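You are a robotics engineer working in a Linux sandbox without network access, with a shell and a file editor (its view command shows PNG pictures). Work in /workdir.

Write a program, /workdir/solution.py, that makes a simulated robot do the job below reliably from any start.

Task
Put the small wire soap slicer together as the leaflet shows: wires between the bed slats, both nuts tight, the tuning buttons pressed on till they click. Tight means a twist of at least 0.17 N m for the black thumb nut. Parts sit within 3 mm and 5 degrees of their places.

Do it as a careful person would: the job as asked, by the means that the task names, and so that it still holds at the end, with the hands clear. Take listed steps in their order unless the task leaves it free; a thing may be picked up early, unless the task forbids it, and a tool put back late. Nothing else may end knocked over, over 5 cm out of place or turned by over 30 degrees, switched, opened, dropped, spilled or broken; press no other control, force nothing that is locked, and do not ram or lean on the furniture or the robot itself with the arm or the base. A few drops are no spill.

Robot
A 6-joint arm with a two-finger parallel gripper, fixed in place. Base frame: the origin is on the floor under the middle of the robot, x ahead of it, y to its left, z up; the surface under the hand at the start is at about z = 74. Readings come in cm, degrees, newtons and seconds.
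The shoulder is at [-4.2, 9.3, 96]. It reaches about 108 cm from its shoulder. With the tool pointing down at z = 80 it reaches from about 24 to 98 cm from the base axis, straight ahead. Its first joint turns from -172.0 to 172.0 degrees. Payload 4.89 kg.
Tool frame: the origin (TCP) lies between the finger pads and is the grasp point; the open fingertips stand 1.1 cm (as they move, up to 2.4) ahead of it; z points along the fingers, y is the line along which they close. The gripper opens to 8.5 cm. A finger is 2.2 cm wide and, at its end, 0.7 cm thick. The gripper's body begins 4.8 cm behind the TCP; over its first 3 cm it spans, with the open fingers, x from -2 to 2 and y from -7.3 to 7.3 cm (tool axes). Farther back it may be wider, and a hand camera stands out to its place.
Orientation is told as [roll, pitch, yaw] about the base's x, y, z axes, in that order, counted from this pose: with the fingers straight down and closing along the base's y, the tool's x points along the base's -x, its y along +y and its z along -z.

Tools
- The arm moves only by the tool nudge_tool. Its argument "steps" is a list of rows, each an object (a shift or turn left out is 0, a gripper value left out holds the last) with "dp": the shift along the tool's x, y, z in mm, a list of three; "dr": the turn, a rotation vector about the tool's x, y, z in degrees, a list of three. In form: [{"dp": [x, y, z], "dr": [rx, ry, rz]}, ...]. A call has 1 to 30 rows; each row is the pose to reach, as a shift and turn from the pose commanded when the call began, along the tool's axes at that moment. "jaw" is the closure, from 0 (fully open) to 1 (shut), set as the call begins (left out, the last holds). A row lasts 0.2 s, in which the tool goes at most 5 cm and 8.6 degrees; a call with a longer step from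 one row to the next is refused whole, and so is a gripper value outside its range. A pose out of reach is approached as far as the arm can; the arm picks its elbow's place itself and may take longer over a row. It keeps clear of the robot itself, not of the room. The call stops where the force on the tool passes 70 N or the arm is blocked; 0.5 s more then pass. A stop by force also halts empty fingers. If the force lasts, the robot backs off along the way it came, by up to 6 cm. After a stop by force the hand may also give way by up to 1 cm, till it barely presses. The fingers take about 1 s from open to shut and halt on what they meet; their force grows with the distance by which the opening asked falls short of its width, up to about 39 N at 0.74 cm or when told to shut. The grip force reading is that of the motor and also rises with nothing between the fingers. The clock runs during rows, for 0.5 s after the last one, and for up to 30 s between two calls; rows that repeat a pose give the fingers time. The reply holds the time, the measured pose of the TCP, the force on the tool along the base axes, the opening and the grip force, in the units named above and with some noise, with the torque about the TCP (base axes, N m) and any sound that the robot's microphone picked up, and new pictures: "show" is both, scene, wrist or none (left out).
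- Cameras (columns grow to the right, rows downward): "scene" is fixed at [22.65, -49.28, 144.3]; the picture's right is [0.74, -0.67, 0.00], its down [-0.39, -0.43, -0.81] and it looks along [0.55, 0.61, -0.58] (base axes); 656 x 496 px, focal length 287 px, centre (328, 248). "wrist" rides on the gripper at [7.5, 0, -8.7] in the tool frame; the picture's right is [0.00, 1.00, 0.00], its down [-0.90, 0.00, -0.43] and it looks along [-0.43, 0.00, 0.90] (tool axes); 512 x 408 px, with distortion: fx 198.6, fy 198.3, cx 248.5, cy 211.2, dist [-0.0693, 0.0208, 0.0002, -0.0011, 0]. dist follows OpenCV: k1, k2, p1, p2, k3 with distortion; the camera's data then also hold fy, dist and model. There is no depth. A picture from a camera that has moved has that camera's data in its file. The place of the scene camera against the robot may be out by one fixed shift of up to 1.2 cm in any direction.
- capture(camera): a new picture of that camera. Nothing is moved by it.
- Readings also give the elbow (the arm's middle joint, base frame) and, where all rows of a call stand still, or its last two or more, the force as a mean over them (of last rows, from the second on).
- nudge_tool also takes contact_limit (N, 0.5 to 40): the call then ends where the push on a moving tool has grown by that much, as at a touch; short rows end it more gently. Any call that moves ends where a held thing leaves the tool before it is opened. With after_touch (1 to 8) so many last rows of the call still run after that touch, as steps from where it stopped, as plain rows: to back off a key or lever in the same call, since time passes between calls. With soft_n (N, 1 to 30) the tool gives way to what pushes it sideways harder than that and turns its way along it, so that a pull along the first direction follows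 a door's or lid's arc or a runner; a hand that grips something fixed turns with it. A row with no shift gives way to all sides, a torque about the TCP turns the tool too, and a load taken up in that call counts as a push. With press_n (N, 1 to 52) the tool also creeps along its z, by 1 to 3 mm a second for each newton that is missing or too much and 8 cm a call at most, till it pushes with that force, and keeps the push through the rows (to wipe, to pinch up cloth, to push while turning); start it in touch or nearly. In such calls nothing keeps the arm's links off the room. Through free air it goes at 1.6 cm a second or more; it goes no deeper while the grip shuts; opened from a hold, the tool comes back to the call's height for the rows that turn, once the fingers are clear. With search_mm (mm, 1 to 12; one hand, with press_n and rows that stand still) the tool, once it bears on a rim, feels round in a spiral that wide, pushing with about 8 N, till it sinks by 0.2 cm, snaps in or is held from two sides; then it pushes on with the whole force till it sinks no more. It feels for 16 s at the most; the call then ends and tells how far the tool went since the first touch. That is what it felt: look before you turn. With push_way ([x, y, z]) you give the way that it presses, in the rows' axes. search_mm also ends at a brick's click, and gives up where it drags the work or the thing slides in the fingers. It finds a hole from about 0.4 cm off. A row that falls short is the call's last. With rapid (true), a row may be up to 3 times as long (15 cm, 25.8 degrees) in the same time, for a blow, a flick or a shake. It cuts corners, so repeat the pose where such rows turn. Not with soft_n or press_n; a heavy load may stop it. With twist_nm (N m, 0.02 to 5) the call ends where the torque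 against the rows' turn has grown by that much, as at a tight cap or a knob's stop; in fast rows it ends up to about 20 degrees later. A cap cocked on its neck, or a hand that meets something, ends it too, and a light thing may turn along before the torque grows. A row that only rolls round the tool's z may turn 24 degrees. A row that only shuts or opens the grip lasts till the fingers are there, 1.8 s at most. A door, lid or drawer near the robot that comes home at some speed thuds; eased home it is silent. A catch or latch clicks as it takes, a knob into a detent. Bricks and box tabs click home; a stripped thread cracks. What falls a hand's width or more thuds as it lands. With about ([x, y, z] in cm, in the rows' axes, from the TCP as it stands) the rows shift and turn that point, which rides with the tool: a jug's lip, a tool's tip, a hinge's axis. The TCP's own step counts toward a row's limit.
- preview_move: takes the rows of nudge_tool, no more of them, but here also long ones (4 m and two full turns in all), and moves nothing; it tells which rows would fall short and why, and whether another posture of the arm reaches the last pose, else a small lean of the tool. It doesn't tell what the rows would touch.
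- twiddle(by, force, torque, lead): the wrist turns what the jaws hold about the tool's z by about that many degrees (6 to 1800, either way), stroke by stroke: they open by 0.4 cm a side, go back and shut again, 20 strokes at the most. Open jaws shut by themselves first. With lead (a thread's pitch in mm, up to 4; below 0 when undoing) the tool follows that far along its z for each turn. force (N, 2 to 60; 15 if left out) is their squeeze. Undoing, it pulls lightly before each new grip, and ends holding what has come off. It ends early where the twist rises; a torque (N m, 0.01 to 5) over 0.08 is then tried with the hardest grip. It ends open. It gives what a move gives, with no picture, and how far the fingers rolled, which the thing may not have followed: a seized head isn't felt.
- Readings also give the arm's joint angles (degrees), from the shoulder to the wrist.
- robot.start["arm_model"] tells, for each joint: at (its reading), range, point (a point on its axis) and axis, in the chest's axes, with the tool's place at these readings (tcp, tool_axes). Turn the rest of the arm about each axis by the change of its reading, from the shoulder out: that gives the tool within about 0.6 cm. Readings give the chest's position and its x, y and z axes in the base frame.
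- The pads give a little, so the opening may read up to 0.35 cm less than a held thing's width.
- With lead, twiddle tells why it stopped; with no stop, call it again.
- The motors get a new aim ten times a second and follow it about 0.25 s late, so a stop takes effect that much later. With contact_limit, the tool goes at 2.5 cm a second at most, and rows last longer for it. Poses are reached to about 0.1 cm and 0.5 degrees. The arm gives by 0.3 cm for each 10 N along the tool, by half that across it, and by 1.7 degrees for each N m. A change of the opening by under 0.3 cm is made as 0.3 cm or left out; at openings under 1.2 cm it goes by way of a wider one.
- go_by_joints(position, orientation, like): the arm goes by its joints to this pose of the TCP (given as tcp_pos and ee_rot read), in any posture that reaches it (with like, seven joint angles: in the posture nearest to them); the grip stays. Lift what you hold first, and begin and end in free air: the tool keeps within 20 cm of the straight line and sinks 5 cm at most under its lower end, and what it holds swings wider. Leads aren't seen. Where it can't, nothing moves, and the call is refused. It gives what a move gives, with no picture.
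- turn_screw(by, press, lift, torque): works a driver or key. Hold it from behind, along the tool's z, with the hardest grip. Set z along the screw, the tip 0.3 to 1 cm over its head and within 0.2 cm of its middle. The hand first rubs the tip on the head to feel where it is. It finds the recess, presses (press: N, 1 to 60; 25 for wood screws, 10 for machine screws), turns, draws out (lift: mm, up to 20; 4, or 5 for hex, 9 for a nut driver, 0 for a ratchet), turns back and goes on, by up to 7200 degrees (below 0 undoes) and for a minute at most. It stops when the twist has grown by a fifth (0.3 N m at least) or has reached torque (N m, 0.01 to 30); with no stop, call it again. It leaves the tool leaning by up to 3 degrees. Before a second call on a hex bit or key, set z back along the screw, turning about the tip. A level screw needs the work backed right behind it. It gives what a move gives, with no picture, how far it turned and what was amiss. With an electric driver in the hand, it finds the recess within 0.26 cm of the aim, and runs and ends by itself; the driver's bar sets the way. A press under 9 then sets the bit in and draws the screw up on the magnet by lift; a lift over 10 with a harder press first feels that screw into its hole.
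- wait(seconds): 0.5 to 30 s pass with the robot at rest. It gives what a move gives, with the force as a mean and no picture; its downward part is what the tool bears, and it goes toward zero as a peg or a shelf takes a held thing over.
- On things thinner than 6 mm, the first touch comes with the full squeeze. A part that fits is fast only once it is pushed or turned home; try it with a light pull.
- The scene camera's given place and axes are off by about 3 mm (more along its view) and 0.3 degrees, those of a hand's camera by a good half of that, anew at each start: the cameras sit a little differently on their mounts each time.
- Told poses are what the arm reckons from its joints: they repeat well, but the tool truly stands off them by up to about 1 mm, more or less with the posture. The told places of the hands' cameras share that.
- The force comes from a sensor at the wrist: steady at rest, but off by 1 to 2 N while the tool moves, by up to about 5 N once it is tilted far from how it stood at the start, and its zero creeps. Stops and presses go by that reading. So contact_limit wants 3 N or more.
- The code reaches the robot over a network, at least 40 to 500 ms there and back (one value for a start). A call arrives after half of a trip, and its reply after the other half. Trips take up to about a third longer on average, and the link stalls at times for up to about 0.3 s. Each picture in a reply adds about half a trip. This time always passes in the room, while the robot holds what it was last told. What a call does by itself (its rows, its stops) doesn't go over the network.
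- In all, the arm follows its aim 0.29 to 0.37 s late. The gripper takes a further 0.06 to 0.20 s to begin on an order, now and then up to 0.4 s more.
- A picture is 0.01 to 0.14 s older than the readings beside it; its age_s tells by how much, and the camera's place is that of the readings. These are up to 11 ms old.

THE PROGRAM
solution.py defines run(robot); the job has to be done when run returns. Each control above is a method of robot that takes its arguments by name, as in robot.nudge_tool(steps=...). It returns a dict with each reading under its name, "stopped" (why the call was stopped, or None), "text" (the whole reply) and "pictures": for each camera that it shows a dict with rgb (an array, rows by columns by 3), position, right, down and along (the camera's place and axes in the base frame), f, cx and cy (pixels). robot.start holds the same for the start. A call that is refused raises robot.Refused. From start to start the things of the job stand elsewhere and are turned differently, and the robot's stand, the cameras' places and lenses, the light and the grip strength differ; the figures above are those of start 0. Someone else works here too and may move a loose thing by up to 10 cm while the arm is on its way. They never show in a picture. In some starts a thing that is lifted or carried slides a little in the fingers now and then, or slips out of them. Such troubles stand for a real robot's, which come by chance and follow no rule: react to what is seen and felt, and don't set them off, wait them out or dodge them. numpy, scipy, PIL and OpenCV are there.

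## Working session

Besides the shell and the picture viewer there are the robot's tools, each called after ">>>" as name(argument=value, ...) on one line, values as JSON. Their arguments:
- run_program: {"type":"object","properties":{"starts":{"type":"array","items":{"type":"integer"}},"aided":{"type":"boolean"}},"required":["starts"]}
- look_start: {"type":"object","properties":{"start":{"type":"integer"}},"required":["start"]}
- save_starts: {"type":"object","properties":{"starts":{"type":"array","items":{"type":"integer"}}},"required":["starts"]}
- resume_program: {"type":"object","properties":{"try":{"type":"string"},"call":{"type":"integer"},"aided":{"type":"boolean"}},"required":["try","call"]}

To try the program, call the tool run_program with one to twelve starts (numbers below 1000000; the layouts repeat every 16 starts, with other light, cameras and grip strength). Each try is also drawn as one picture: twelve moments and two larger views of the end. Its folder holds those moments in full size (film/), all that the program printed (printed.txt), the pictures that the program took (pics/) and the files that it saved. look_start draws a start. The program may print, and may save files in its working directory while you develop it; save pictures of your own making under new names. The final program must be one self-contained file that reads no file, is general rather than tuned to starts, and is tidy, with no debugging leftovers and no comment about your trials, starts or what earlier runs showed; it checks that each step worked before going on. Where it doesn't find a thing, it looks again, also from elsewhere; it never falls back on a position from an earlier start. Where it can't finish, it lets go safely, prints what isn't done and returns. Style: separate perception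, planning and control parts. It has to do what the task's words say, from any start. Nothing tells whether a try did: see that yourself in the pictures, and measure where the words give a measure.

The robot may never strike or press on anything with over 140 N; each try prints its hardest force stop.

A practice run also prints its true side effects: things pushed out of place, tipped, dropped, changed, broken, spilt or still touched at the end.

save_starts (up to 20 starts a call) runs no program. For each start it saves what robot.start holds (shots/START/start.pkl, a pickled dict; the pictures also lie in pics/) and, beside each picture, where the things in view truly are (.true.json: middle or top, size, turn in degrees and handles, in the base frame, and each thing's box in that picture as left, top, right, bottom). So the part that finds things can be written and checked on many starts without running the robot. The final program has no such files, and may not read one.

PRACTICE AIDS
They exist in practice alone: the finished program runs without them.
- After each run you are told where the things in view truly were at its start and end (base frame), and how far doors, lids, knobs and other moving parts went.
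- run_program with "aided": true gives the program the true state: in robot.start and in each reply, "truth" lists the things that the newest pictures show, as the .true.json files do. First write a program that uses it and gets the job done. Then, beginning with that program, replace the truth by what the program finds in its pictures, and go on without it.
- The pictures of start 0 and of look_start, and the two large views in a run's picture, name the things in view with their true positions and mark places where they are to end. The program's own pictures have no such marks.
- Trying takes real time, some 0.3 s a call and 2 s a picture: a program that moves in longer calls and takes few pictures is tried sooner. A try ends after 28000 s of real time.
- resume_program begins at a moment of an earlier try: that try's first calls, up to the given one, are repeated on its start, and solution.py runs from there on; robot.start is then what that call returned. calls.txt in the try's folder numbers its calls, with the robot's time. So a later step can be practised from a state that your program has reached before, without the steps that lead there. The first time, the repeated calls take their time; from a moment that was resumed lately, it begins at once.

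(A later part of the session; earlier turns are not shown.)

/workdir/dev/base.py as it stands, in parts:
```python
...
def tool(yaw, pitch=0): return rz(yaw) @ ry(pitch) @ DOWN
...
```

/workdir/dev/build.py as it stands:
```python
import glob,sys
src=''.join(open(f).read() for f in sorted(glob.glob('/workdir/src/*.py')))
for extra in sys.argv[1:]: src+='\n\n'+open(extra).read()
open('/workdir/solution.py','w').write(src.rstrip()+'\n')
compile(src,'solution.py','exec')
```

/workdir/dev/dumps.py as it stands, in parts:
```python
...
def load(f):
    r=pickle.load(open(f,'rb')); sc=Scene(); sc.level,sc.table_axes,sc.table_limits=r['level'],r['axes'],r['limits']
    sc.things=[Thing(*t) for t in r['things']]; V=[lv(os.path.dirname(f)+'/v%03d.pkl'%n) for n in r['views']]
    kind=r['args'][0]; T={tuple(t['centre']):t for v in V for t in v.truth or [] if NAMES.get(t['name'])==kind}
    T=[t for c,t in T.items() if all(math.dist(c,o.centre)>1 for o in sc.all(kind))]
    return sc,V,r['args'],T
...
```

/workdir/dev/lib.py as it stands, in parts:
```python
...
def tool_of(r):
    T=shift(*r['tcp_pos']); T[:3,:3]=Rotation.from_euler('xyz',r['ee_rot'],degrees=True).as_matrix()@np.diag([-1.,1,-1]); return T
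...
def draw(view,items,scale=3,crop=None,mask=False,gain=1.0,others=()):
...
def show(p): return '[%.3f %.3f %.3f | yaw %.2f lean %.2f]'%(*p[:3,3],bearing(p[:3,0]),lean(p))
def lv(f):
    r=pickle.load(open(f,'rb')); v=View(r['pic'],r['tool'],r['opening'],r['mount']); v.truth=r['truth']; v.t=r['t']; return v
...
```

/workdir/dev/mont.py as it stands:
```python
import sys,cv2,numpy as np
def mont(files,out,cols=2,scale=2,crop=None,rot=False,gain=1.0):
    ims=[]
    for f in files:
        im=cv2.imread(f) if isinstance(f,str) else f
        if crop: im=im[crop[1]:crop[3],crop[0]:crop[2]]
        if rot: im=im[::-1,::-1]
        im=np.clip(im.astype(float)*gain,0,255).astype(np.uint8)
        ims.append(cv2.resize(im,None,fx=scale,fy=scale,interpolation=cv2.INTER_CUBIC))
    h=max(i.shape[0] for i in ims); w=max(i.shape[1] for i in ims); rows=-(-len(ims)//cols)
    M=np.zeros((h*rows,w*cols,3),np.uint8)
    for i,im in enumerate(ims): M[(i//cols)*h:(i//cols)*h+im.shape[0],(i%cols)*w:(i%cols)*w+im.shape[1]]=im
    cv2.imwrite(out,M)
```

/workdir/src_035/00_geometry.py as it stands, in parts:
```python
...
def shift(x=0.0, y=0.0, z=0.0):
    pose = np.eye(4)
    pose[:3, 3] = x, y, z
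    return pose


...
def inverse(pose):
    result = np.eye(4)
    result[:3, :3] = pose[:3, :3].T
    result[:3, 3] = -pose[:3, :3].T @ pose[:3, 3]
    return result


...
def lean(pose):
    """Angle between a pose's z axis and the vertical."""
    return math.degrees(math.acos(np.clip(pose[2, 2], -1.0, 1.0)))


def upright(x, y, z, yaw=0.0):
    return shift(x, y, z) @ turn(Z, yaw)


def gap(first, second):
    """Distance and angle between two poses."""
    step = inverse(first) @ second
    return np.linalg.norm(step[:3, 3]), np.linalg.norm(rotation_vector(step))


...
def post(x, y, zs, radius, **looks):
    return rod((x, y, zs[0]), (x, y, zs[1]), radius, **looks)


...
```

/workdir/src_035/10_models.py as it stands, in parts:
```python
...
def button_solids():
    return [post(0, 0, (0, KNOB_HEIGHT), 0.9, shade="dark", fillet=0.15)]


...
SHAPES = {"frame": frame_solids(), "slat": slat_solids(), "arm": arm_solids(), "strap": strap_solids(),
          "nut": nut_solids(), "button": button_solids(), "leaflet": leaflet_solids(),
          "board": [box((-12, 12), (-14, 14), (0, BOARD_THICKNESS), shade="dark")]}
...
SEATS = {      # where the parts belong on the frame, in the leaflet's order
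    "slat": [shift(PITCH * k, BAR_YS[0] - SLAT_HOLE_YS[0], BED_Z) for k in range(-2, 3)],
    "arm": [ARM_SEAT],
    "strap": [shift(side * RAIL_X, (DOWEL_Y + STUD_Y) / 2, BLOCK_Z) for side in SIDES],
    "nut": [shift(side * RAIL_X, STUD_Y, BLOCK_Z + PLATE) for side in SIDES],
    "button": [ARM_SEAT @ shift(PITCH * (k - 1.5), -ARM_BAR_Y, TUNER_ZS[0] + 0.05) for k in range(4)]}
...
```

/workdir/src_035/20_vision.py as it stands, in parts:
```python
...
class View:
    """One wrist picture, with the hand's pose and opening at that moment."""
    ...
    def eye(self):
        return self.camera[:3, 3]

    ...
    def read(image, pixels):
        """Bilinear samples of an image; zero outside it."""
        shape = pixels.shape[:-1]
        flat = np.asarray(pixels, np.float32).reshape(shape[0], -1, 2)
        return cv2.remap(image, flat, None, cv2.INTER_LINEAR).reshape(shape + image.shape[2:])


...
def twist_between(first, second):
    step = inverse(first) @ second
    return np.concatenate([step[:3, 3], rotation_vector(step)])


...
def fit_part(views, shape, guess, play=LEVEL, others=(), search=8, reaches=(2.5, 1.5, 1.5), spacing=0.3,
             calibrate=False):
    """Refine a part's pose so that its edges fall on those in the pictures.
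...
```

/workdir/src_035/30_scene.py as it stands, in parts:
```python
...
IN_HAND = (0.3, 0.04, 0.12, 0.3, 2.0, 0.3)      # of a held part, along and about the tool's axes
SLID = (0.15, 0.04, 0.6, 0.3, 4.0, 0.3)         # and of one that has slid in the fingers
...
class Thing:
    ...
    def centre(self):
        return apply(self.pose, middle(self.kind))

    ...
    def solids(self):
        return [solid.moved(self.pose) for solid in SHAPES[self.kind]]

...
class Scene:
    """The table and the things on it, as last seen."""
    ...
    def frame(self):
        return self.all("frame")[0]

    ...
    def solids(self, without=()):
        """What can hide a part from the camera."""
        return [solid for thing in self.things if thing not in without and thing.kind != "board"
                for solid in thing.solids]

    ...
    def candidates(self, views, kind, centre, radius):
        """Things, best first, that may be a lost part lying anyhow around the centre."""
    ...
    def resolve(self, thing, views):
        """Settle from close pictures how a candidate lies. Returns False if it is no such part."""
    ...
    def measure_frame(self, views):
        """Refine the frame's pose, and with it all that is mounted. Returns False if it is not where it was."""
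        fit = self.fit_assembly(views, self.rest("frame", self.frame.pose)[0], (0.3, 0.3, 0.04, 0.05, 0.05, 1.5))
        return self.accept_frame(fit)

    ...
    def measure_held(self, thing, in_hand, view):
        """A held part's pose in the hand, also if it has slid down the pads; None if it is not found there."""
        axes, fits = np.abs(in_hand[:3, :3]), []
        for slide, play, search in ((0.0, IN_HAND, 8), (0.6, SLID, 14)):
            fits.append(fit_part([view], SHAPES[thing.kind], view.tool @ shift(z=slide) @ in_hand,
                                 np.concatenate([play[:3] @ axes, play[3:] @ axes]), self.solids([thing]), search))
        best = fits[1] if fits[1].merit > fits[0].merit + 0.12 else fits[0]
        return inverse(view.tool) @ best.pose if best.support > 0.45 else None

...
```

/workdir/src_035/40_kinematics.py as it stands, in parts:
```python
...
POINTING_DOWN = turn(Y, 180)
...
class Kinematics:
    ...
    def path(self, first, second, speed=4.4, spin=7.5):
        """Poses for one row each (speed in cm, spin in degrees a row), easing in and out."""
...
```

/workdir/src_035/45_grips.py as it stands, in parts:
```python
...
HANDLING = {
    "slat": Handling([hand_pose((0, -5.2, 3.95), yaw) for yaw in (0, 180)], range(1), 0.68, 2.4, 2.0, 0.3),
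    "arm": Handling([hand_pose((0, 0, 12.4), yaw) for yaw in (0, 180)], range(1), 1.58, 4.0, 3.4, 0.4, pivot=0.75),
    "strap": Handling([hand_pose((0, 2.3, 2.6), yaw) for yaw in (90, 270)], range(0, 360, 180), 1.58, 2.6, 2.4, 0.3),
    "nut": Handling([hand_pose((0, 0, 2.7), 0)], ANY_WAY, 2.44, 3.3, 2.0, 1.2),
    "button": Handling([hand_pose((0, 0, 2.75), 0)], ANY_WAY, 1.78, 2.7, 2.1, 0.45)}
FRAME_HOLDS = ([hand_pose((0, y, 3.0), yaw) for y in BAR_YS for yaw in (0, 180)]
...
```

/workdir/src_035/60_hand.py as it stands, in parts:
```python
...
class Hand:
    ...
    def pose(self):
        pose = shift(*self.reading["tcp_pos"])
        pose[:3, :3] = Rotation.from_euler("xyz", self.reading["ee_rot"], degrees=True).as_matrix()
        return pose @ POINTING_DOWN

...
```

```bash
cd /workdir; cat > dev/t10.py <<'E'
from lib import *
from PIL import Image
def run_views(run,n):
    st=pickle.load(open(f'/workdir/shots/{n}/start.pkl','rb'))
    lens=inverse(tool_of(st))@View(st['pictures']['wrist'],np.eye(4),8.5).told
    def get(k,opening=8.5,mount=np.eye(4)):
        f=f'/workdir/runs/{run}_start{n}/pics/{k:03d}_wrist'
        p=json.load(open(f+'.json')); p['rgb']=np.array(Image.open(f+'.png').convert('RGB'))
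        v=View(p,np.eye(4),opening,mount); v.tool=v.told@inverse(lens); return v
    return get
if __name__=='__main__':
    get=run_views('035',117)
    close=[get(k) for k in (16,19,22)]; views=[get(k) for k in (2,5,7,10,13)]
    fit=fit_part(close+views,SHAPES['frame'],upright(55.3,52.5,74,-38),(2,2,1,.05,.05,5),reaches=(6,4,2.5,1.5,1.5),calibrate=True)
    mount=close[0].mount; print(show(fit.pose),fit.support,twist_between(np.eye(4),mount))
    sc=Scene(); sc.level=fit.pose[2,3]; fr=fit.pose
    sc.things=[Thing('frame',fr)]+[Thing(k,fr@s,s) for k in SEATS for s in SEATS[k] if k!='button']
    ims=[]
    for i,k in enumerate((412,438)):
        v=get(k,1.8,mount); print('tool',show(v.tool@POINTING_DOWN))
        ih=inverse(HANDLING['button'].holds[0]); th=Thing('button',v.tool@ih); sc.things.append(th)
        axes=np.abs(ih[:3,:3])
        for slide,play,search in ((0.0,IN_HAND,8),(0.6,SLID,14)):
            f=fit_part([v],SHAPES['button'],v.tool@shift(z=slide)@ih,np.concatenate([play[:3]@axes,play[3:]@axes]),sc.solids([th]),search)
            print(k,slide,(inverse(v.tool)@f.pose)[:3,3],lean(f.pose),f.support,f.count,f.merit)
            ims.append(draw(v,[(SHAPES['button'],f.pose)],6,(200,195,295,290),gain=2.5))
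        th.pose=v.tool@sc.measure_held(th,ih,v)
        print(sc.measure_frame([v]),show(sc.frame.pose),(sc.frame.pose@SEATS['button'][i])[:3,3])
        th.seat=SEATS['button'][i]; th.pose=sc.frame.pose@th.seat
    cv2.imwrite('/tmp/v.png',np.vstack([np.hstack(ims[:2]),np.hstack(ims[2:])]))
E
sleep 5; cd dev; python t10.py
```

```text
[55.276 52.536 73.969 | yaw -38.29 lean 0.05] 0.8507432434886085 [ 0.199  0.044  0.007 -0.081 -0.178  0.042]
tool [45.652 47.584 83.694 | yaw 96.94 lean 0.12]
412 0.0 [ 0.105 -0.005  2.788] 0.26634859990705884 0.7142857142857143 14 0.45454545454545453
412 0.6 [-0.076  0.019  3.063] 0.1945741950413913 1.0 14 0.6363636363636364
True [55.213 52.490 73.996 | yaw -38.01 lean 0.02] [45.798 47.409 78.843]
tool [48.067 45.615 83.736 | yaw -8.08 lean 0.33]
438 0.0 [0.09  0.012 2.792] 0.2197127790450059 0.7142857142857143 14 0.45454545454545453
438 0.6 [-0.095  0.041  3.118] 0.5616269678317656 0.8666666666666667 15 0.5652173913043478
True [55.174 52.480 74.023 | yaw -38.12 lean 0.03] [47.996 45.655 78.871]
```

View /tmp/v.png

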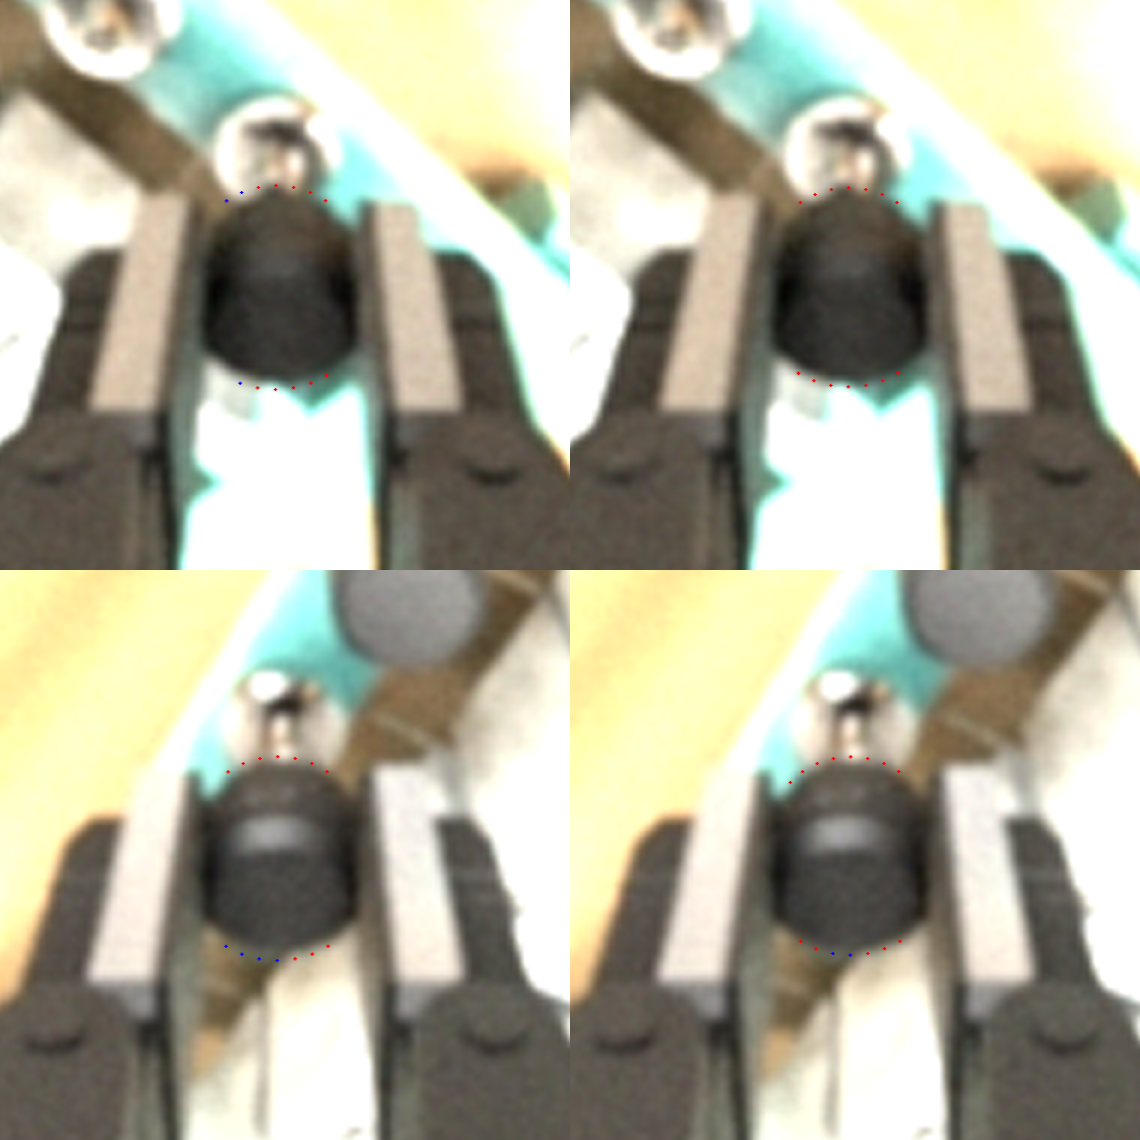

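```bash
cd /workdir; cat dev/dbg.py; ls runs | sed 's/_start.*//' | uniq -c | tr '\n' ' '; ls runs/028_start80 | head -20; grep -h -i "held" runs/028_start80/printed.txt | head -20
```

```text
import pickle as _pk
np.set_printoptions(precision=3,suppress=True,linewidth=160)
def show(p): return '[%.2f %.2f %.2f|%.1f %.1f]'%(*p[:3,3],bearing(p[:3,0]),lean(p))
_look=Hand.look; _n=[0]
def _look2(self,*a,**k):
    v=_look(self,*a,**k); _n[0]+=1
    pic=dict(self.reading['pictures']['wrist']); pic['rgb']=np.asarray(pic['rgb'],np.uint8)
    _pk.dump(dict(pic=pic,tool=v.tool,opening=v.opening,mount=v.mount,truth=self.reading.get('truth'),t=self.reading['t']),open('v%03d.pkl'%_n[0],'wb')); v.n=_n[0]
    return v
Hand.look=_look2
def truths(r):
    T={}
    for t in r['truth']:
        k={'slicer frame':'frame','four wire arm':'arm','bed slat':'slat','bearing strap':'strap','black thumb nut':'nut','tuning button':'button'}.get(t['name'])
        if k: T.setdefault(k,[]).append(upright(*t['centre'][:2],t['foot_top_z'][0],t['yaw']))
    return T
def resumed(robot,n):
    st=_pk.load(open('/workdir/shots/%d/start.pkl'%(n%16),'rb'))
    print('keys',list(robot.start))
    robot.start.setdefault('arm_model',st['arm_model']); return st
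_std=('t:','tcp_pos','ee_rot','ft_force','wrist_torque','width','grasp_force','joint angles','elbow','chest','joints allow','mean force')
def _extra(h): return [l[:140] for l in h.reading['text'].split('\n') if l.strip() and not l.startswith(_std)]
_log=open('log.txt','w')
def log(*a): print(*a,file=_log,flush=True)
_calls=[0]
class _Proxy:
    def __init__(s,r): s._r=r; s.start=r.start; s.Refused=r.Refused
    def __getattr__(s,k):
        f=getattr(s._r,k)
        def g(**kw):
            r=f(**kw); _calls[0]+=1
            ex=[l[:160] for l in r['text'].split('\n') if l.strip() and not l.startswith(_std) and 'pics/' not in l]
            log('    #%d %.0fs %s%s %s z%.2f F%s Tz%.2f w%.2f g%.0f %s'%(_calls[0],r['t'],k[:5],len(kw.get('steps',[])) or '',{a:(round(b,2) if isinstance(b,float) else b) for a,b in kw.items() if a not in('steps','position','orientation','like')} or '',r['tcp_pos'][2]-74,np.round(r.get('mean force',r['ft_force']),1),r['wrist_torque'][2],r['width'],r['grasp_force'],ex or ''))
            return r
        return g
_fit=fit_part
def fit_part(views,shape,guess,*a,**k):
    f=_fit(views,shape,guess,*a,**k)
    if k.get('search',a[2] if len(a)>2 else 8) not in(5,10): log('  fit',[n for n in SHAPES if SHAPES[n] is shape] or ['frame'],[getattr(v,'n',0) for v in views],twist_between(guess,f.pose).round(2),'s%.2f n%d'%(f.support,f.count),show(f.pose))
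    return f
def _wrap(cls,name):
    f=getattr(cls,name)
    def g(self,*a,**k):
        d=[x.kind+show(x.pose) if isinstance(x,Thing) else show(x) if isinstance(x,np.ndarray) and x.shape==(4,4) else x for x in a if isinstance(x,(Thing,np.ndarray,str))]
        log('>',name,*d)
        if name in('candidates','resolve'):
            _pk.dump(dict(level=self.level,axes=self.table_axes,limits=self.table_limits,things=[(t.kind,t.pose,t.seat,t.askew) for t in self.things],views=[v.n for v in (a[0] if name=='candidates' else a[1])],args=(a[1:] if name=='candidates' else (a[0].kind,a[0].pose))),open('s%03d_%s.pkl'%(_n[0],name),'wb'))
        try: r=f(self,*a,**k)
        except Exception as e:
            log('!',name,repr(e)); raise
        if name=='lower_onto' and self.mover.held: log('<',name,round(self.height_over(a[0]),2),twist_between(self.scene.frame.pose@a[0],self.mover.held.pose).round(2))
        elif name=='survey':
            log('mount',twist_between(np.eye(4),self.hand.mount).round(2),'missing',self.scene.missing())
            for t in self.scene.things: log('   ',t.kind,show(t.pose))
            log('table',bearing(self.scene.table_axes[0]),self.scene.table_limits.T.round(1).tolist())
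        elif name in('candidates','standing'): log('<',name,[t.kind+show(t.pose) for t in r])
        elif name=='resolve': log('<',name,r,show(a[0].pose),a[0].askew)
        elif name=='rescue' and r: log('<',name,show(r.pose),r.width,'part in hand',twist_between(r.pose,a[0].pose).round(2))
        elif name=='resting_place' and r is not None: log('<',name,show(r),'part',show(r@a[1]))
        elif isinstance(r,Thing): log('<',name,show(r.pose))
        elif r is not None and not isinstance(r,(np.ndarray,list)): log('<',name,r)
        return r
    setattr(cls,name,g)
for _c in (Assembly,Mover,Scout,Scene,Planner):
    for _m in ('survey','search','pick','lower_onto','release','mount','set_down','stand_up','find_frame_again','start_thread','screw_down','tighten','press_button','install','draw_frame_nearer','examine','candidates','resolve','rescue','resting_place','inspect','let_go'):
        if hasattr(_c,_m): _wrap(_c,_m)
_run=run
def run(robot): _run(_Proxy(robot))
      1 002       1 003       1 004       1 005       1 006       1 007       1 008       1 009       1 010       1 011       1 012       1 013       1 014       1 015       1 016       1 017       1 018       8 019       8 020       1 021       3 022      12 023       1 024       4 025       4 026       4 027      12 028      12 029       1 030       1 031       1 032       1 033       1 034      12 035       1 036 calls.txt
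film
film.png
log.txt
pics
printed.txt
solution.py
v001.pkl
v002.pkl
v003.pkl
v004.pkl
v005.pkl
v006.pkl
v007.pkl
v008.pkl
v009.pkl
v010.pkl
v011.pkl
v012.pkl
v013.pkl
```

```bash
cd /workdir; python - <<'E'
import glob,re,numpy as np
rows={}
for f in sorted(glob.glob('runs/02[3-8]_start*/log.txt')):
    L=[l for l in open(f).read().split('\n') if not l.startswith('    #')]
    for i,l in enumerate(L):
        if l.startswith('> lower_onto'):
            seg=[]
            for m in L[i+1:]:
                if m.startswith(('<','!','>')): end=m; break
                seg.append(m)
            fits=[re.match(r"\s+fit \['(\w+)'\] \[(\d+)\] \[(.*?)\] s([\d.]+) n(\d+)",m) for m in seg]
            fits=[x for x in fits if x and x[1]!='frame']
            if len(fits)>=2 and fits[0][2]==fits[1][2]:
                a,b=fits[:2]; ta=np.array(a[3].split(),float); tb=np.array(b[3].split(),float)
                ma=float(a[4])*int(a[5])/(int(a[5])+8); mb=float(b[4])*int(b[5])/(int(b[5])+8)
                rows.setdefault(a[1],[]).append((f[5:16],a[2],np.hypot(*ta[:2]),ta[2],float(a[4]),np.hypot(*tb[:2]),0.6-tb[2],float(b[4]),mb-ma,end[:22]))
for k,R in rows.items():
    A=np.array([r[2:9] for r in R]); print(k,len(R),'pctl shift',np.percentile(A[:,0],[50,90,97,100]).round(2),'dz',np.percentile(A[:,1],[0,50,100]).round(2),'dmerit',np.percentile(A[:,6],[50,90,97,100]).round(2))
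    for r in R:
        if r[8]>0.08 or r[2]>0.2 or r[4]<0.55: print('   ',r[0],r[1],'plain xy %.2f z %.2f s %.2f | slid xy %.2f dz %.2f s %.2f | dm %.2f'%r[2:9],r[9])
E
```

```text
slat 115 pctl shift [0.07 0.12 0.14 0.16] dz [-0.47 -0.01  0.08] dmerit [0.   0.   0.01 0.01]
arm 25 pctl shift [0.09 0.2  0.33 0.52] dz [-0.55 -0.01  0.11] dmerit [0.   0.01 0.01 0.01]
    026_start64 117 plain xy 0.52 z -0.06 s 0.89 | slid xy 0.52 dz 0.07 s 0.90 | dm 0.01 < lower_onto 0.02 [-0.
    027_start75 53 plain xy 0.15 z 0.03 s 0.15 | slid xy 0.11 dz 0.57 s 0.12 | dm -0.03 ! lower_onto Mishap('t
    027_start78 55 plain xy 0.26 z -0.04 s 0.87 | slid xy 0.30 dz 0.08 s 0.87 | dm 0.00 < lower_onto 0.03 [-0.
    028_start84 25 plain xy 0.22 z 0.02 s 0.83 | slid xy 0.26 dz -0.02 s 0.82 | dm -0.01 < lower_onto -0.02 [-0
strap 44 pctl shift [0.08 0.12 0.17 0.21] dz [-0.06  0.01  0.07] dmerit [0.   0.02 0.04 0.06]
    028_start84 32 plain xy 0.21 z 0.05 s 0.88 | slid xy 0.11 dz -0.18 s 0.88 | dm 0.00 < lower_onto -0.04 [-0
nut 37 pctl shift [0.09 0.16 0.23 0.23] dz [0.   0.03 0.07] dmerit [0.   0.02 0.04 0.17]
    025_start61 37 plain xy 0.23 z 0.03 s 0.95 | slid xy 0.11 dz 0.13 s 0.88 | dm -0.06 < lower_onto 0.56 [ 0.
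    028_start83 42 plain xy 0.23 z -0.00 s 0.98 | slid xy 0.10 dz 0.17 s 0.90 | dm -0.07 < lower_onto 0.53 [ 0.
    028_start91 39 plain xy 0.20 z 0.07 s 0.76 | slid xy 0.03 dz -0.33 s 0.97 | dm 0.17 < lower_onto 0.54 [ 0.
button 68 pctl shift [0.04 0.11 0.18 0.34] dz [-0.06 -0.03  0.01] dmerit [0.04 0.13 0.26 0.28]
    025_start52 51 plain xy 0.03 z -0.04 s 0.85 | slid xy 0.10 dz 0.18 s 1.00 | dm 0.09 < lower_onto 0.11 [ 0.
    025_start56 40 plain xy 0.04 z -0.01 s 0.75 | slid xy 0.07 dz 0.08 s 0.92 | dm 0.10 < lower_onto 0.69 [ 0.
    025_start61 81 plain xy 0.34 z -0.04 s 1.00 | slid xy 0.08 dz 0.42 s 0.93 | dm -0.03 < lower_onto -0.08 [ 0
    027_start64 155 plain xy 0.05 z -0.04 s 0.85 | slid xy 0.07 dz 0.23 s 1.00 | dm 0.09 < lower_onto 0.69 [ 0.
    028_start81 42 plain xy 0.01 z -0.04 s 0.85 | slid xy 0.11 dz 0.23 s 1.00 | dm 0.09 < lower_onto 0.13 [-0.
    028_start81 45 plain xy 0.06 z -0.04 s 0.79 | slid xy 0.09 dz 0.30 s 1.00 | dm 0.13 < lower_onto 0.52 [-0.
    028_start81 48 plain xy 0.14 z -0.03 s 0.54 | slid xy 0.07 dz 0.36 s 1.00 | dm 0.28 < lower_onto 0.37 [ 0.
    028_start84 48 plain xy 0.06 z -0.03 s 0.79 | slid xy 0.07 dz 0.22 s 0.93 | dm 0.10 < lower_onto 0.11 [-0.
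    028_start84 51 plain xy 0.01 z -0.02 s 0.46 | slid xy 0.06 dz 0.13 s 0.67 | dm 0.13 < lower_onto 0.04 [-0.
    028_start84 57 plain xy 0.02 z -0.02 s 0.78 | slid xy 0.09 dz 0.18 s 0.90 | dm 0.09 < lower_onto 0.86 [ 0.
    028_start85 40 plain xy 0.05 z -0.04 s 0.86 | slid xy 0.12 dz 0.18 s 1.00 | dm 0.09 < lower_onto 0.17 [-0.
    028_start85 49 plain xy 0.06 z -0.05 s 0.62 | slid xy 0.10 dz 0.29 s 1.00 | dm 0.24 < lower_onto 0.57 [-0.
    028_start86 54 plain xy 0.18 z -0.06 s 0.86 | slid xy 0.06 dz 0.40 s 1.00 | dm 0.09 < lower_onto 0.21 [ 0.
    028_start86 57 plain xy 0.08 z -0.03 s 0.46 | slid xy 0.10 dz 0.27 s 0.86 | dm 0.26 < lower_onto 0.59 [-0.
    028_start86 60 plain xy 0.30 z -0.06 s 0.49 | slid xy 0.05 dz 0.55 s 0.92 | dm 0.28 < lower_onto -0.11 [ 0
    028_start86 64 plain xy 0.10 z -0.03 s 0.87 | slid xy 0.08 dz 0.25 s 1.00 | dm 0.08 < lower_onto 0.12 [-0.
    028_start87 55 plain xy 0.05 z -0.03 s 0.83 | slid xy 0.10 dz 0.22 s 1.00 | dm 0.10 < lower_onto 0.16 [-0.
    028_start88 46 plain xy 0.03 z -0.01 s 0.62 | slid xy 0.08 dz 0.17 s 0.77 | dm 0.09 < lower_onto 0.17 [ 0.
    028_start94 67 plain xy 0.01 z -0.02 s 0.62 | slid xy 0.09 dz 0.14 s 0.85 | dm 0.14 < lower_onto 0.75 [-0.
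    028_start95 48 plain xy 0.03 z -0.03 s 0.71 | slid xy 0.11 dz 0.15 s 0.93 | dm 0.15 < lower_onto 0.05 [ 0.
```

```bash
cd /workdir; cat > dev/t11.py <<'E'
from lib import *
import re
cases=[]
for f in sorted(glob.glob('/workdir/runs/02[3-8]_start*/log.txt')):
    L=[l for l in open(f).read().split('\n') if not l.startswith('    #')]
    for i,l in enumerate(L):
        if l.startswith('> lower_onto'):
            m=re.match(r"\s+fit \['button'\] \[(\d+)\]",L[i+1])
            end=next(x for x in L[i+1:] if x.startswith(('<','!','>')))
            if m and end.startswith('<'):
                p=os.path.dirname(f)+'/v%03d.pkl'%int(m[1])
                if os.path.exists(p): cases.append((f[14:25],int(m[1]),lv(p),float(end.split()[2])))
if __name__=='__main__':
    print(len(cases),sorted(c[3] for c in cases))
    ih=inverse(HANDLING['button'].holds[0]); axes=np.abs(ih[:3,:3])
    for r,fil,top in ((.9,.15,1.5),(.9,.25,1.5),(.9,.35,1.5),(.87,.15,1.5),(.87,.25,1.5),(.85,.2,1.5)):
        shape=[post(0,0,(0,top),r,shade='dark',fillet=fil)]; R=[]
        for n,k,v,h in cases:
            fs=[fit_part([v],shape,v.tool@shift(z=s)@ih,np.concatenate([p[:3]@axes,p[3:]@axes]),(),se) for s,p,se in ((0,IN_HAND,8),(.6,SLID,14))]
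            a,b=[(inverse(v.tool)@f.pose)[:3,3] for f in fs]
            R.append((a[0],a[2]-2.75,fs[0].support,b[2]-2.75,fs[1].merit-fs[0].merit))
        R=np.array(R); print(r,fil,'mean',R.mean(0).round(3),'sd',R.std(0).round(3),'n slid',(R[:,4]>.12).sum(),'min s',np.sort(R[:,2])[:4].round(2))
E
cd dev; python t11.py
```

```text
124 [-0.11, -0.09, -0.08, -0.02, 0.04, 0.04, 0.05, 0.05, 0.06, 0.08, 0.08, 0.08, 0.09, 0.09, 0.09, 0.09, 0.1, 0.1, 0.1, 0.1, 0.11, 0.11, 0.11, 0.11, 0.11, 0.11, 0.11, 0.11, 0.11, 0.11, 0.11, 0.11, 0.12, 0.12, 0.12, 0.12, 0.12, 0.13, 0.13, 0.13, 0.13, 0.13, 0.13, 0.13, 0.13, 0.13, 0.13, 0.14, 0.14, 0.14, 0.14, 0.14, 0.15, 0.15, 0.15, 0.15, 0.16, 0.16, 0.16, 0.16, 0.17, 0.17, 0.17, 0.17, 0.17, 0.17, 0.18, 0.18, 0.19, 0.19, 0.2, 0.21, 0.23, 0.37, 0.52, 0.56, 0.57, 0.57, 0.59, 0.61, 0.61, 0.61, 0.62, 0.62, 0.63, 0.63, 0.63, 0.63, 0.63, 0.64, 0.64, 0.65, 0.65, 0.66, 0.66, 0.67, 0.67, 0.69, 0.69, 0.7, 0.72, 0.73, 0.74, 0.75, 0.75, 0.76, 0.76, 0.76, 0.77, 0.78, 0.78, 0.78, 0.79, 0.79, 0.79, 0.8, 0.8, 0.81, 0.81, 0.82, 0.82, 0.82, 0.85, 0.86]
0.9 0.15 mean [0.032 0.032 0.824 0.224 0.054] sd [0.083 0.015 0.148 0.197 0.078] n slid 22 min s [0.46 0.46 0.5  0.54]
0.9 0.25 mean [ 0.037  0.008  0.947  0.131 -0.003] sd [0.083 0.014 0.073 0.205 0.047] n slid 1 min s [0.64 0.67 0.7  0.73]
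0.9 0.35 mean [ 0.048 -0.021  0.867  0.03  -0.031] sd [0.081 0.02  0.117 0.143 0.069] n slid 2 min s [0.5  0.54 0.56 0.57]
0.87 0.15 mean [0.035 0.021 0.934 0.153 0.011] sd [0.084 0.013 0.102 0.097 0.048] n slid 4 min s [0.45 0.54 0.65 0.66]
0.87 0.25 mean [ 0.049 -0.012  0.915  0.07  -0.017] sd [0.081 0.018 0.079 0.217 0.05 ] n slid 1 min s [0.6  0.64 0.67 0.71]
0.85 0.2 mean [ 0.052 -0.011  0.922  0.076 -0.017] sd [0.082 0.018 0.08  0.216 0.058] n slid 0 min s [0.56 0.64 0.67 0.72]
```

```bash
cd /workdir; python - <<'E'
import re
p='src/10_models.py'; s=open(p).read()
s=s.replace('0.9, shade="dark", fillet=0.15)]','0.9, shade="dark", fillet=0.25)]'); open(p,'w').write(s)
p='src/30_scene.py'; s=open(p).read()
s=s.replace('''        best = fits[1] if fits[1].merit > fits[0].merit + 0.12 else fits[0]
''','''        moved = fits[0].support < 0.45 or gap(view.tool @ in_hand, fits[0].pose)[0] > 0.22
        best = fits[1] if moved and fits[1].merit > fits[0].merit + 0.12 else fits[0]
'''); open(p,'w').write(s)
p='src/45_grips.py'; s=open(p).read()
s=s.replace('ANY_WAY, 1.78, 2.7, 2.1, 0.45)','ANY_WAY, 1.78, 2.7, 2.1, 0.4)'); open(p,'w').write(s)
E
diff -r src src_035; cd dev; sed -e "s/\\\\\['button'/\\\\['nut'/; s/HANDLING\['button'\]/HANDLING['nut']/" -e "s/((.9,.15,1.5).*:/((1.23,.08,1.5),(1.23,.15,1.5),(1.23,.22,1.5),(1.2,.08,1.5),(1.2,.15,1.5),(1.25,.15,1.5)):/" -e "s/shape=\[post(0,0,(0,top),r,shade='dark',fillet=fil)\]/shape=[post(0,0,(.5,top),r,shade='dark',fillet=fil)]+nut_solids()[1:]/; s/2\.75/2.7/g" t11.py > t12.py; python t12.py; head -30 tdetect.py; head -40 cases.py
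```

```text
diff -r src/10_models.py src_035/10_models.py
79c79
<     return [post(0, 0, (0, KNOB_HEIGHT), 0.9, shade="dark", fillet=0.25)]
---
>     return [post(0, 0, (0, KNOB_HEIGHT), 0.9, shade="dark", fillet=0.15)]
diff -r src/30_scene.py src_035/30_scene.py
294,295c294
<         moved = fits[0].support < 0.45 or gap(view.tool @ in_hand, fits[0].pose)[0] > 0.22
<         best = fits[1] if moved and fits[1].merit > fits[0].merit + 0.12 else fits[0]
---
>         best = fits[1] if fits[1].merit > fits[0].merit + 0.12 else fits[0]
diff -r src/45_grips.py src_035/45_grips.py
30c30
<     "button": Handling([hand_pose((0, 0, 2.75), 0)], ANY_WAY, 1.78, 2.7, 2.1, 0.4)}
---
>     "button": Handling([hand_pose((0, 0, 2.75), 0)], ANY_WAY, 1.78, 2.7, 2.1, 0.45)}
63 [0.22, 0.39, 0.46, 0.47, 0.47, 0.49, 0.51, 0.52, 0.52, 0.53, 0.53, 0.53, 0.53, 0.54, 0.54, 0.54, 0.54, 0.54, 0.54, 0.55, 0.55, 0.55, 0.56, 0.56, 0.56, 0.56, 0.56, 0.56, 0.56, 0.56, 0.56, 0.56, 0.57, 0.57, 0.57, 0.57, 0.57, 0.57, 0.57, 0.58, 0.58, 0.58, 0.58, 0.58, 0.59, 0.59, 0.59, 0.59, 0.6, 0.6, 0.6, 0.61, 0.61, 0.61, 0.61, 0.62, 0.64, 0.67, 0.79, 0.79, 0.84, 0.91, 0.93]
1.23 0.08 mean [ 0.032 -0.023  0.966  0.005 -0.005] sd [0.1   0.019 0.055 0.126 0.046] n slid 1 min s [0.68 0.76 0.8  0.92]
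1.23 0.15 mean [ 0.03  -0.045  0.901 -0.056  0.005] sd [0.102 0.017 0.08  0.136 0.063] n slid 2 min s [0.51 0.76 0.76 0.76]
1.23 0.22 mean [ 0.014 -0.049  0.791 -0.097  0.03 ] sd [0.101 0.018 0.057 0.144 0.053] n slid 3 min s [0.48 0.73 0.74 0.74]
1.2 0.08 mean [ 0.033 -0.042  0.898 -0.047  0.002] sd [0.102 0.017 0.074 0.142 0.068] n slid 1 min s [0.5  0.76 0.78 0.79]
1.2 0.15 mean [ 0.016 -0.046  0.785 -0.089  0.03 ] sd [0.101 0.017 0.051 0.149 0.051] n slid 2 min s [0.5  0.72 0.72 0.73]
1.25 0.15 mean [ 0.029 -0.032  0.957 -0.02  -0.007] sd [0.101 0.018 0.059 0.129 0.055] n slid 2 min s [0.66 0.75 0.76 0.92]
exec(open('/workdir/dev/lib.py').read())
for n in map(int,sys.argv[1:]):
    V=survey(n); T=tr(V); t0=time.time(); S=Scene()
    S.identify(V,['frame'],(52,50),58); S.trace_table(V)
    f=fit_part(V,SHAPES['frame'],T['frame'][0],(5,5,.05,.05,.05,30),calibrate=True,reaches=(4,2.5,1.5,1.5))
    S.things=[]; S.identify(V,['frame','leaflet','board'],(52,50),58);S.identify(V,['arm','slat'],(52,50),58); S.identify(V,['strap','nut','button'],(52,50),58)
    out='%d'%n
    for k in COUNTS:
        out+=' |'+k[:3]; L=[]
        for t in S.all(k):
            d=[(np.linalg.norm((t.pose-p)[:2,3]),abs(wrap(bearing(p[:3,0])-bearing(t.pose[:3,0])))) for p in T.get(k,[])]
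            d=min(d) if d else (0,0)
            L.append(' %d/%d%s'%(t.merit[0]*100,t.merit[1]*100,'x' if d[0]>1 else 'f' if k in('frame','arm','slat') and d[1]>5 else ''))
        out+=''.join(l for i,l in enumerate(L) if i==len(L)-1 or l[-1] in 'xf')
    rest=['%s%d/%d'%(t.kind[:3],t.merit[0]*100,t.merit[1]*100) for m,t in sorted(S.found,key=lambda i:-i[0]) if t not in S.things and not S.overlaps(t)][:3]
    print(out,S.missing(),rest,'%.0fs'%(time.time()-t0),flush=True)
# rebuilds the scene at each search from a run's log
exec(open('/workdir/dev/t2.py').read().split("if __name__")[0])
def PL(s):
    v=[float(x) for x in re.findall(r'-?\d+\.?\d*',s)]; return upright(*v[:4])
def cases(d):
    sc=scene_of(d); L=open(d+'/log.txt').read().split('\n'); sc.trace_table([lv(f) for f in sorted(glob.glob(d+'/v*.pkl'))[:5]])
    n=0; kind=None
    for i,l in enumerate(L):
        if "'show': 'wrist'" in l: n+=1
        if l.startswith("  fit ['frame']") and n>8 and float(re.search(r' s(\d\.\d+)',l)[1])>.55: sc.move_frame(PL(l[l.rindex('['):]))
        if l.startswith('> mount'):
            kind=l.split()[2].split('[')[0]; b=re.findall(r'\[[^\]]*\]',l); pose,seat=PL(b[0]),PL(b[1])
            for t in sc.loose(kind):
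                if gap(t.pose,pose)[0]<1: sc.things.remove(t)
        if l.startswith('< mount True'): sc.things.append(Thing(kind,sc.frame.pose@seat,seat))
        if l.startswith('> search'): kind=l.split()[2]; n0=n; want=True
        if l.startswith(('> standing','> candidates')) and n>8 and want:
            want=False; c=np.array([float(x) for x in re.findall(r'-?\d+\.?\d*',l)]); res=next((x for x in L[i:] if x.startswith(('< search','! search','> search'))),'')
            yield kind,c,list(range(n0+1,n0+4)),res,sc
        if l.startswith('> resolve'):
            res=next((x for x in L[i:] if x.startswith('< resolve')),''); yield kind,PL(l[l.index('['):]),list(range(n-2,n+1)),res,sc
if __name__=='__main__':
  sh=lambda p:'[%.1f %.1f %.1f|%.0f %.0f]'%(*p[:3,3],bearing(p[:3,1]),lean(p))
  for d in sorted(glob.glob('runs/02[56]*')):
    seen=0
    for kind,c,ns,res,sc in cases(d):
        seen+=1
        if d.endswith(('75','78')) and seen>8: break
        V=[lv('%s/v%03d.pkl'%(d,k)) for k in ns]; t0=time.time(); T=Traces(V,kind,sc)
        if c.ndim==1: print(d[-2:],kind,ns[0],['%.2f%s'%(T.agreement(t.pose),sh(t.pose)) for t in sc.candidates(V,kind,c,30)],'%.0fs'%(time.time()-t0))
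        else:
            th=Thing(kind,c); r=sc.resolve(th,V); print('      resolve',ns[0],r,sh(th.pose),'%.2f'%T.agreement(th.pose),th.askew,'was',res[10:],'%.0fs'%(time.time()-t0))
```

```bash
cd /workdir/dev; python t10.py; cat > t13.py <<'E'
from lib import *
for f in sorted(glob.glob('/workdir/runs/02[678]_start*/s*_*.pkl')):
    d=pickle.load(open(f,'rb'))
    if 'button' not in str(d['args'][0]): continue
    V=[lv(os.path.dirname(f)+'/v%03d.pkl'%k) for k in d['views']]; out=[]
    for fil in (.15,.25):
        SHAPES['button'][:]=[post(0,0,(0,1.5),.9,shade='dark',fillet=fil)]
        sc=Scene(); sc.level,sc.table_axes,sc.table_limits=d['level'],d['axes'],d['limits']; sc.things=[Thing(*t) for t in d['things']]
        if 'resolve' in f:
            th=Thing(*d['args']); r=sc.resolve(th,V); out.append('%s %s %s'%(r,th.centre.round(1),round(lean(th.pose))))
        else: out.append(str([t.centre.round(0).tolist() for t in sc.candidates(V,*d['args'])]))
    print(f[14:],'SAME '+out[0] if out[0]==out[1] else out,flush=True)
E
timeout 500 python t13.py
```

```text
[55.276 52.536 73.969 | yaw -38.29 lean 0.05] 0.8507432434886085 [ 0.199  0.044  0.007 -0.081 -0.178  0.042]
tool [45.652 47.584 83.694 | yaw 96.94 lean 0.12]
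412 0.0 [0.099 0.028 2.774] 0.2087206999574809 1.0 14 0.6363636363636364
412 0.6 [-0.037  0.029  2.989] 0.24618922235803062 0.9285714285714286 14 0.5909090909090909
True [55.213 52.490 73.996 | yaw -38.01 lean 0.02] [45.797 47.409 78.843]
tool [48.067 45.615 83.736 | yaw -8.08 lean 0.33]
438 0.0 [0.111 0.035 2.783] 0.26890558314637686 0.8571428571428571 14 0.5454545454545454
438 0.6 [-0.032  0.035  3.015] 0.7400879805847661 0.9333333333333333 15 0.6086956521739131
True [55.176 52.481 74.020 | yaw -38.12 lean 0.03] [47.999 45.655 78.869]
027_start64/s110_candidates.pkl SAME [[32.0, 53.0, 75.0]]
027_start64/s113_resolve.pkl SAME True [32.  53.2 75.4] 0
027_start64/s117_candidates.pkl SAME [[34.0, 48.0, 75.0]]
027_start64/s120_resolve.pkl SAME False [70.8 36.6 75.4] 90
027_start64/s123_resolve.pkl SAME False [62.  37.1 82.2] 90
027_start64/s126_resolve.pkl SAME False [73.2 37.7 78.9] 90
027_start64/s129_candidates.pkl SAME [[34.0, 48.0, 75.0]]
027_start64/s132_resolve.pkl ['True [33.9 47.9 74.8] 89', 'True [33.9 47.9 74.9] 87']
027_start64/s135_candidates.pkl SAME [[33.0, 55.0, 75.0]]
027_start64/s138_resolve.pkl SAME True [33.2 54.7 75.4] 0
027_start64/s146_candidates.pkl SAME [[26.0, 56.0, 75.0]]
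027_start64/s149_resolve.pkl SAME True [25.7 56.3 75.4] 0
```

```bash
cd /workdir; python dev/build.py; python dev/lint.py | head -2; cp solution.py dev/final_037.py; rm -rf src_037; cp -r src src_037
```

```text
lines 2346 long []
unused ['run']
```

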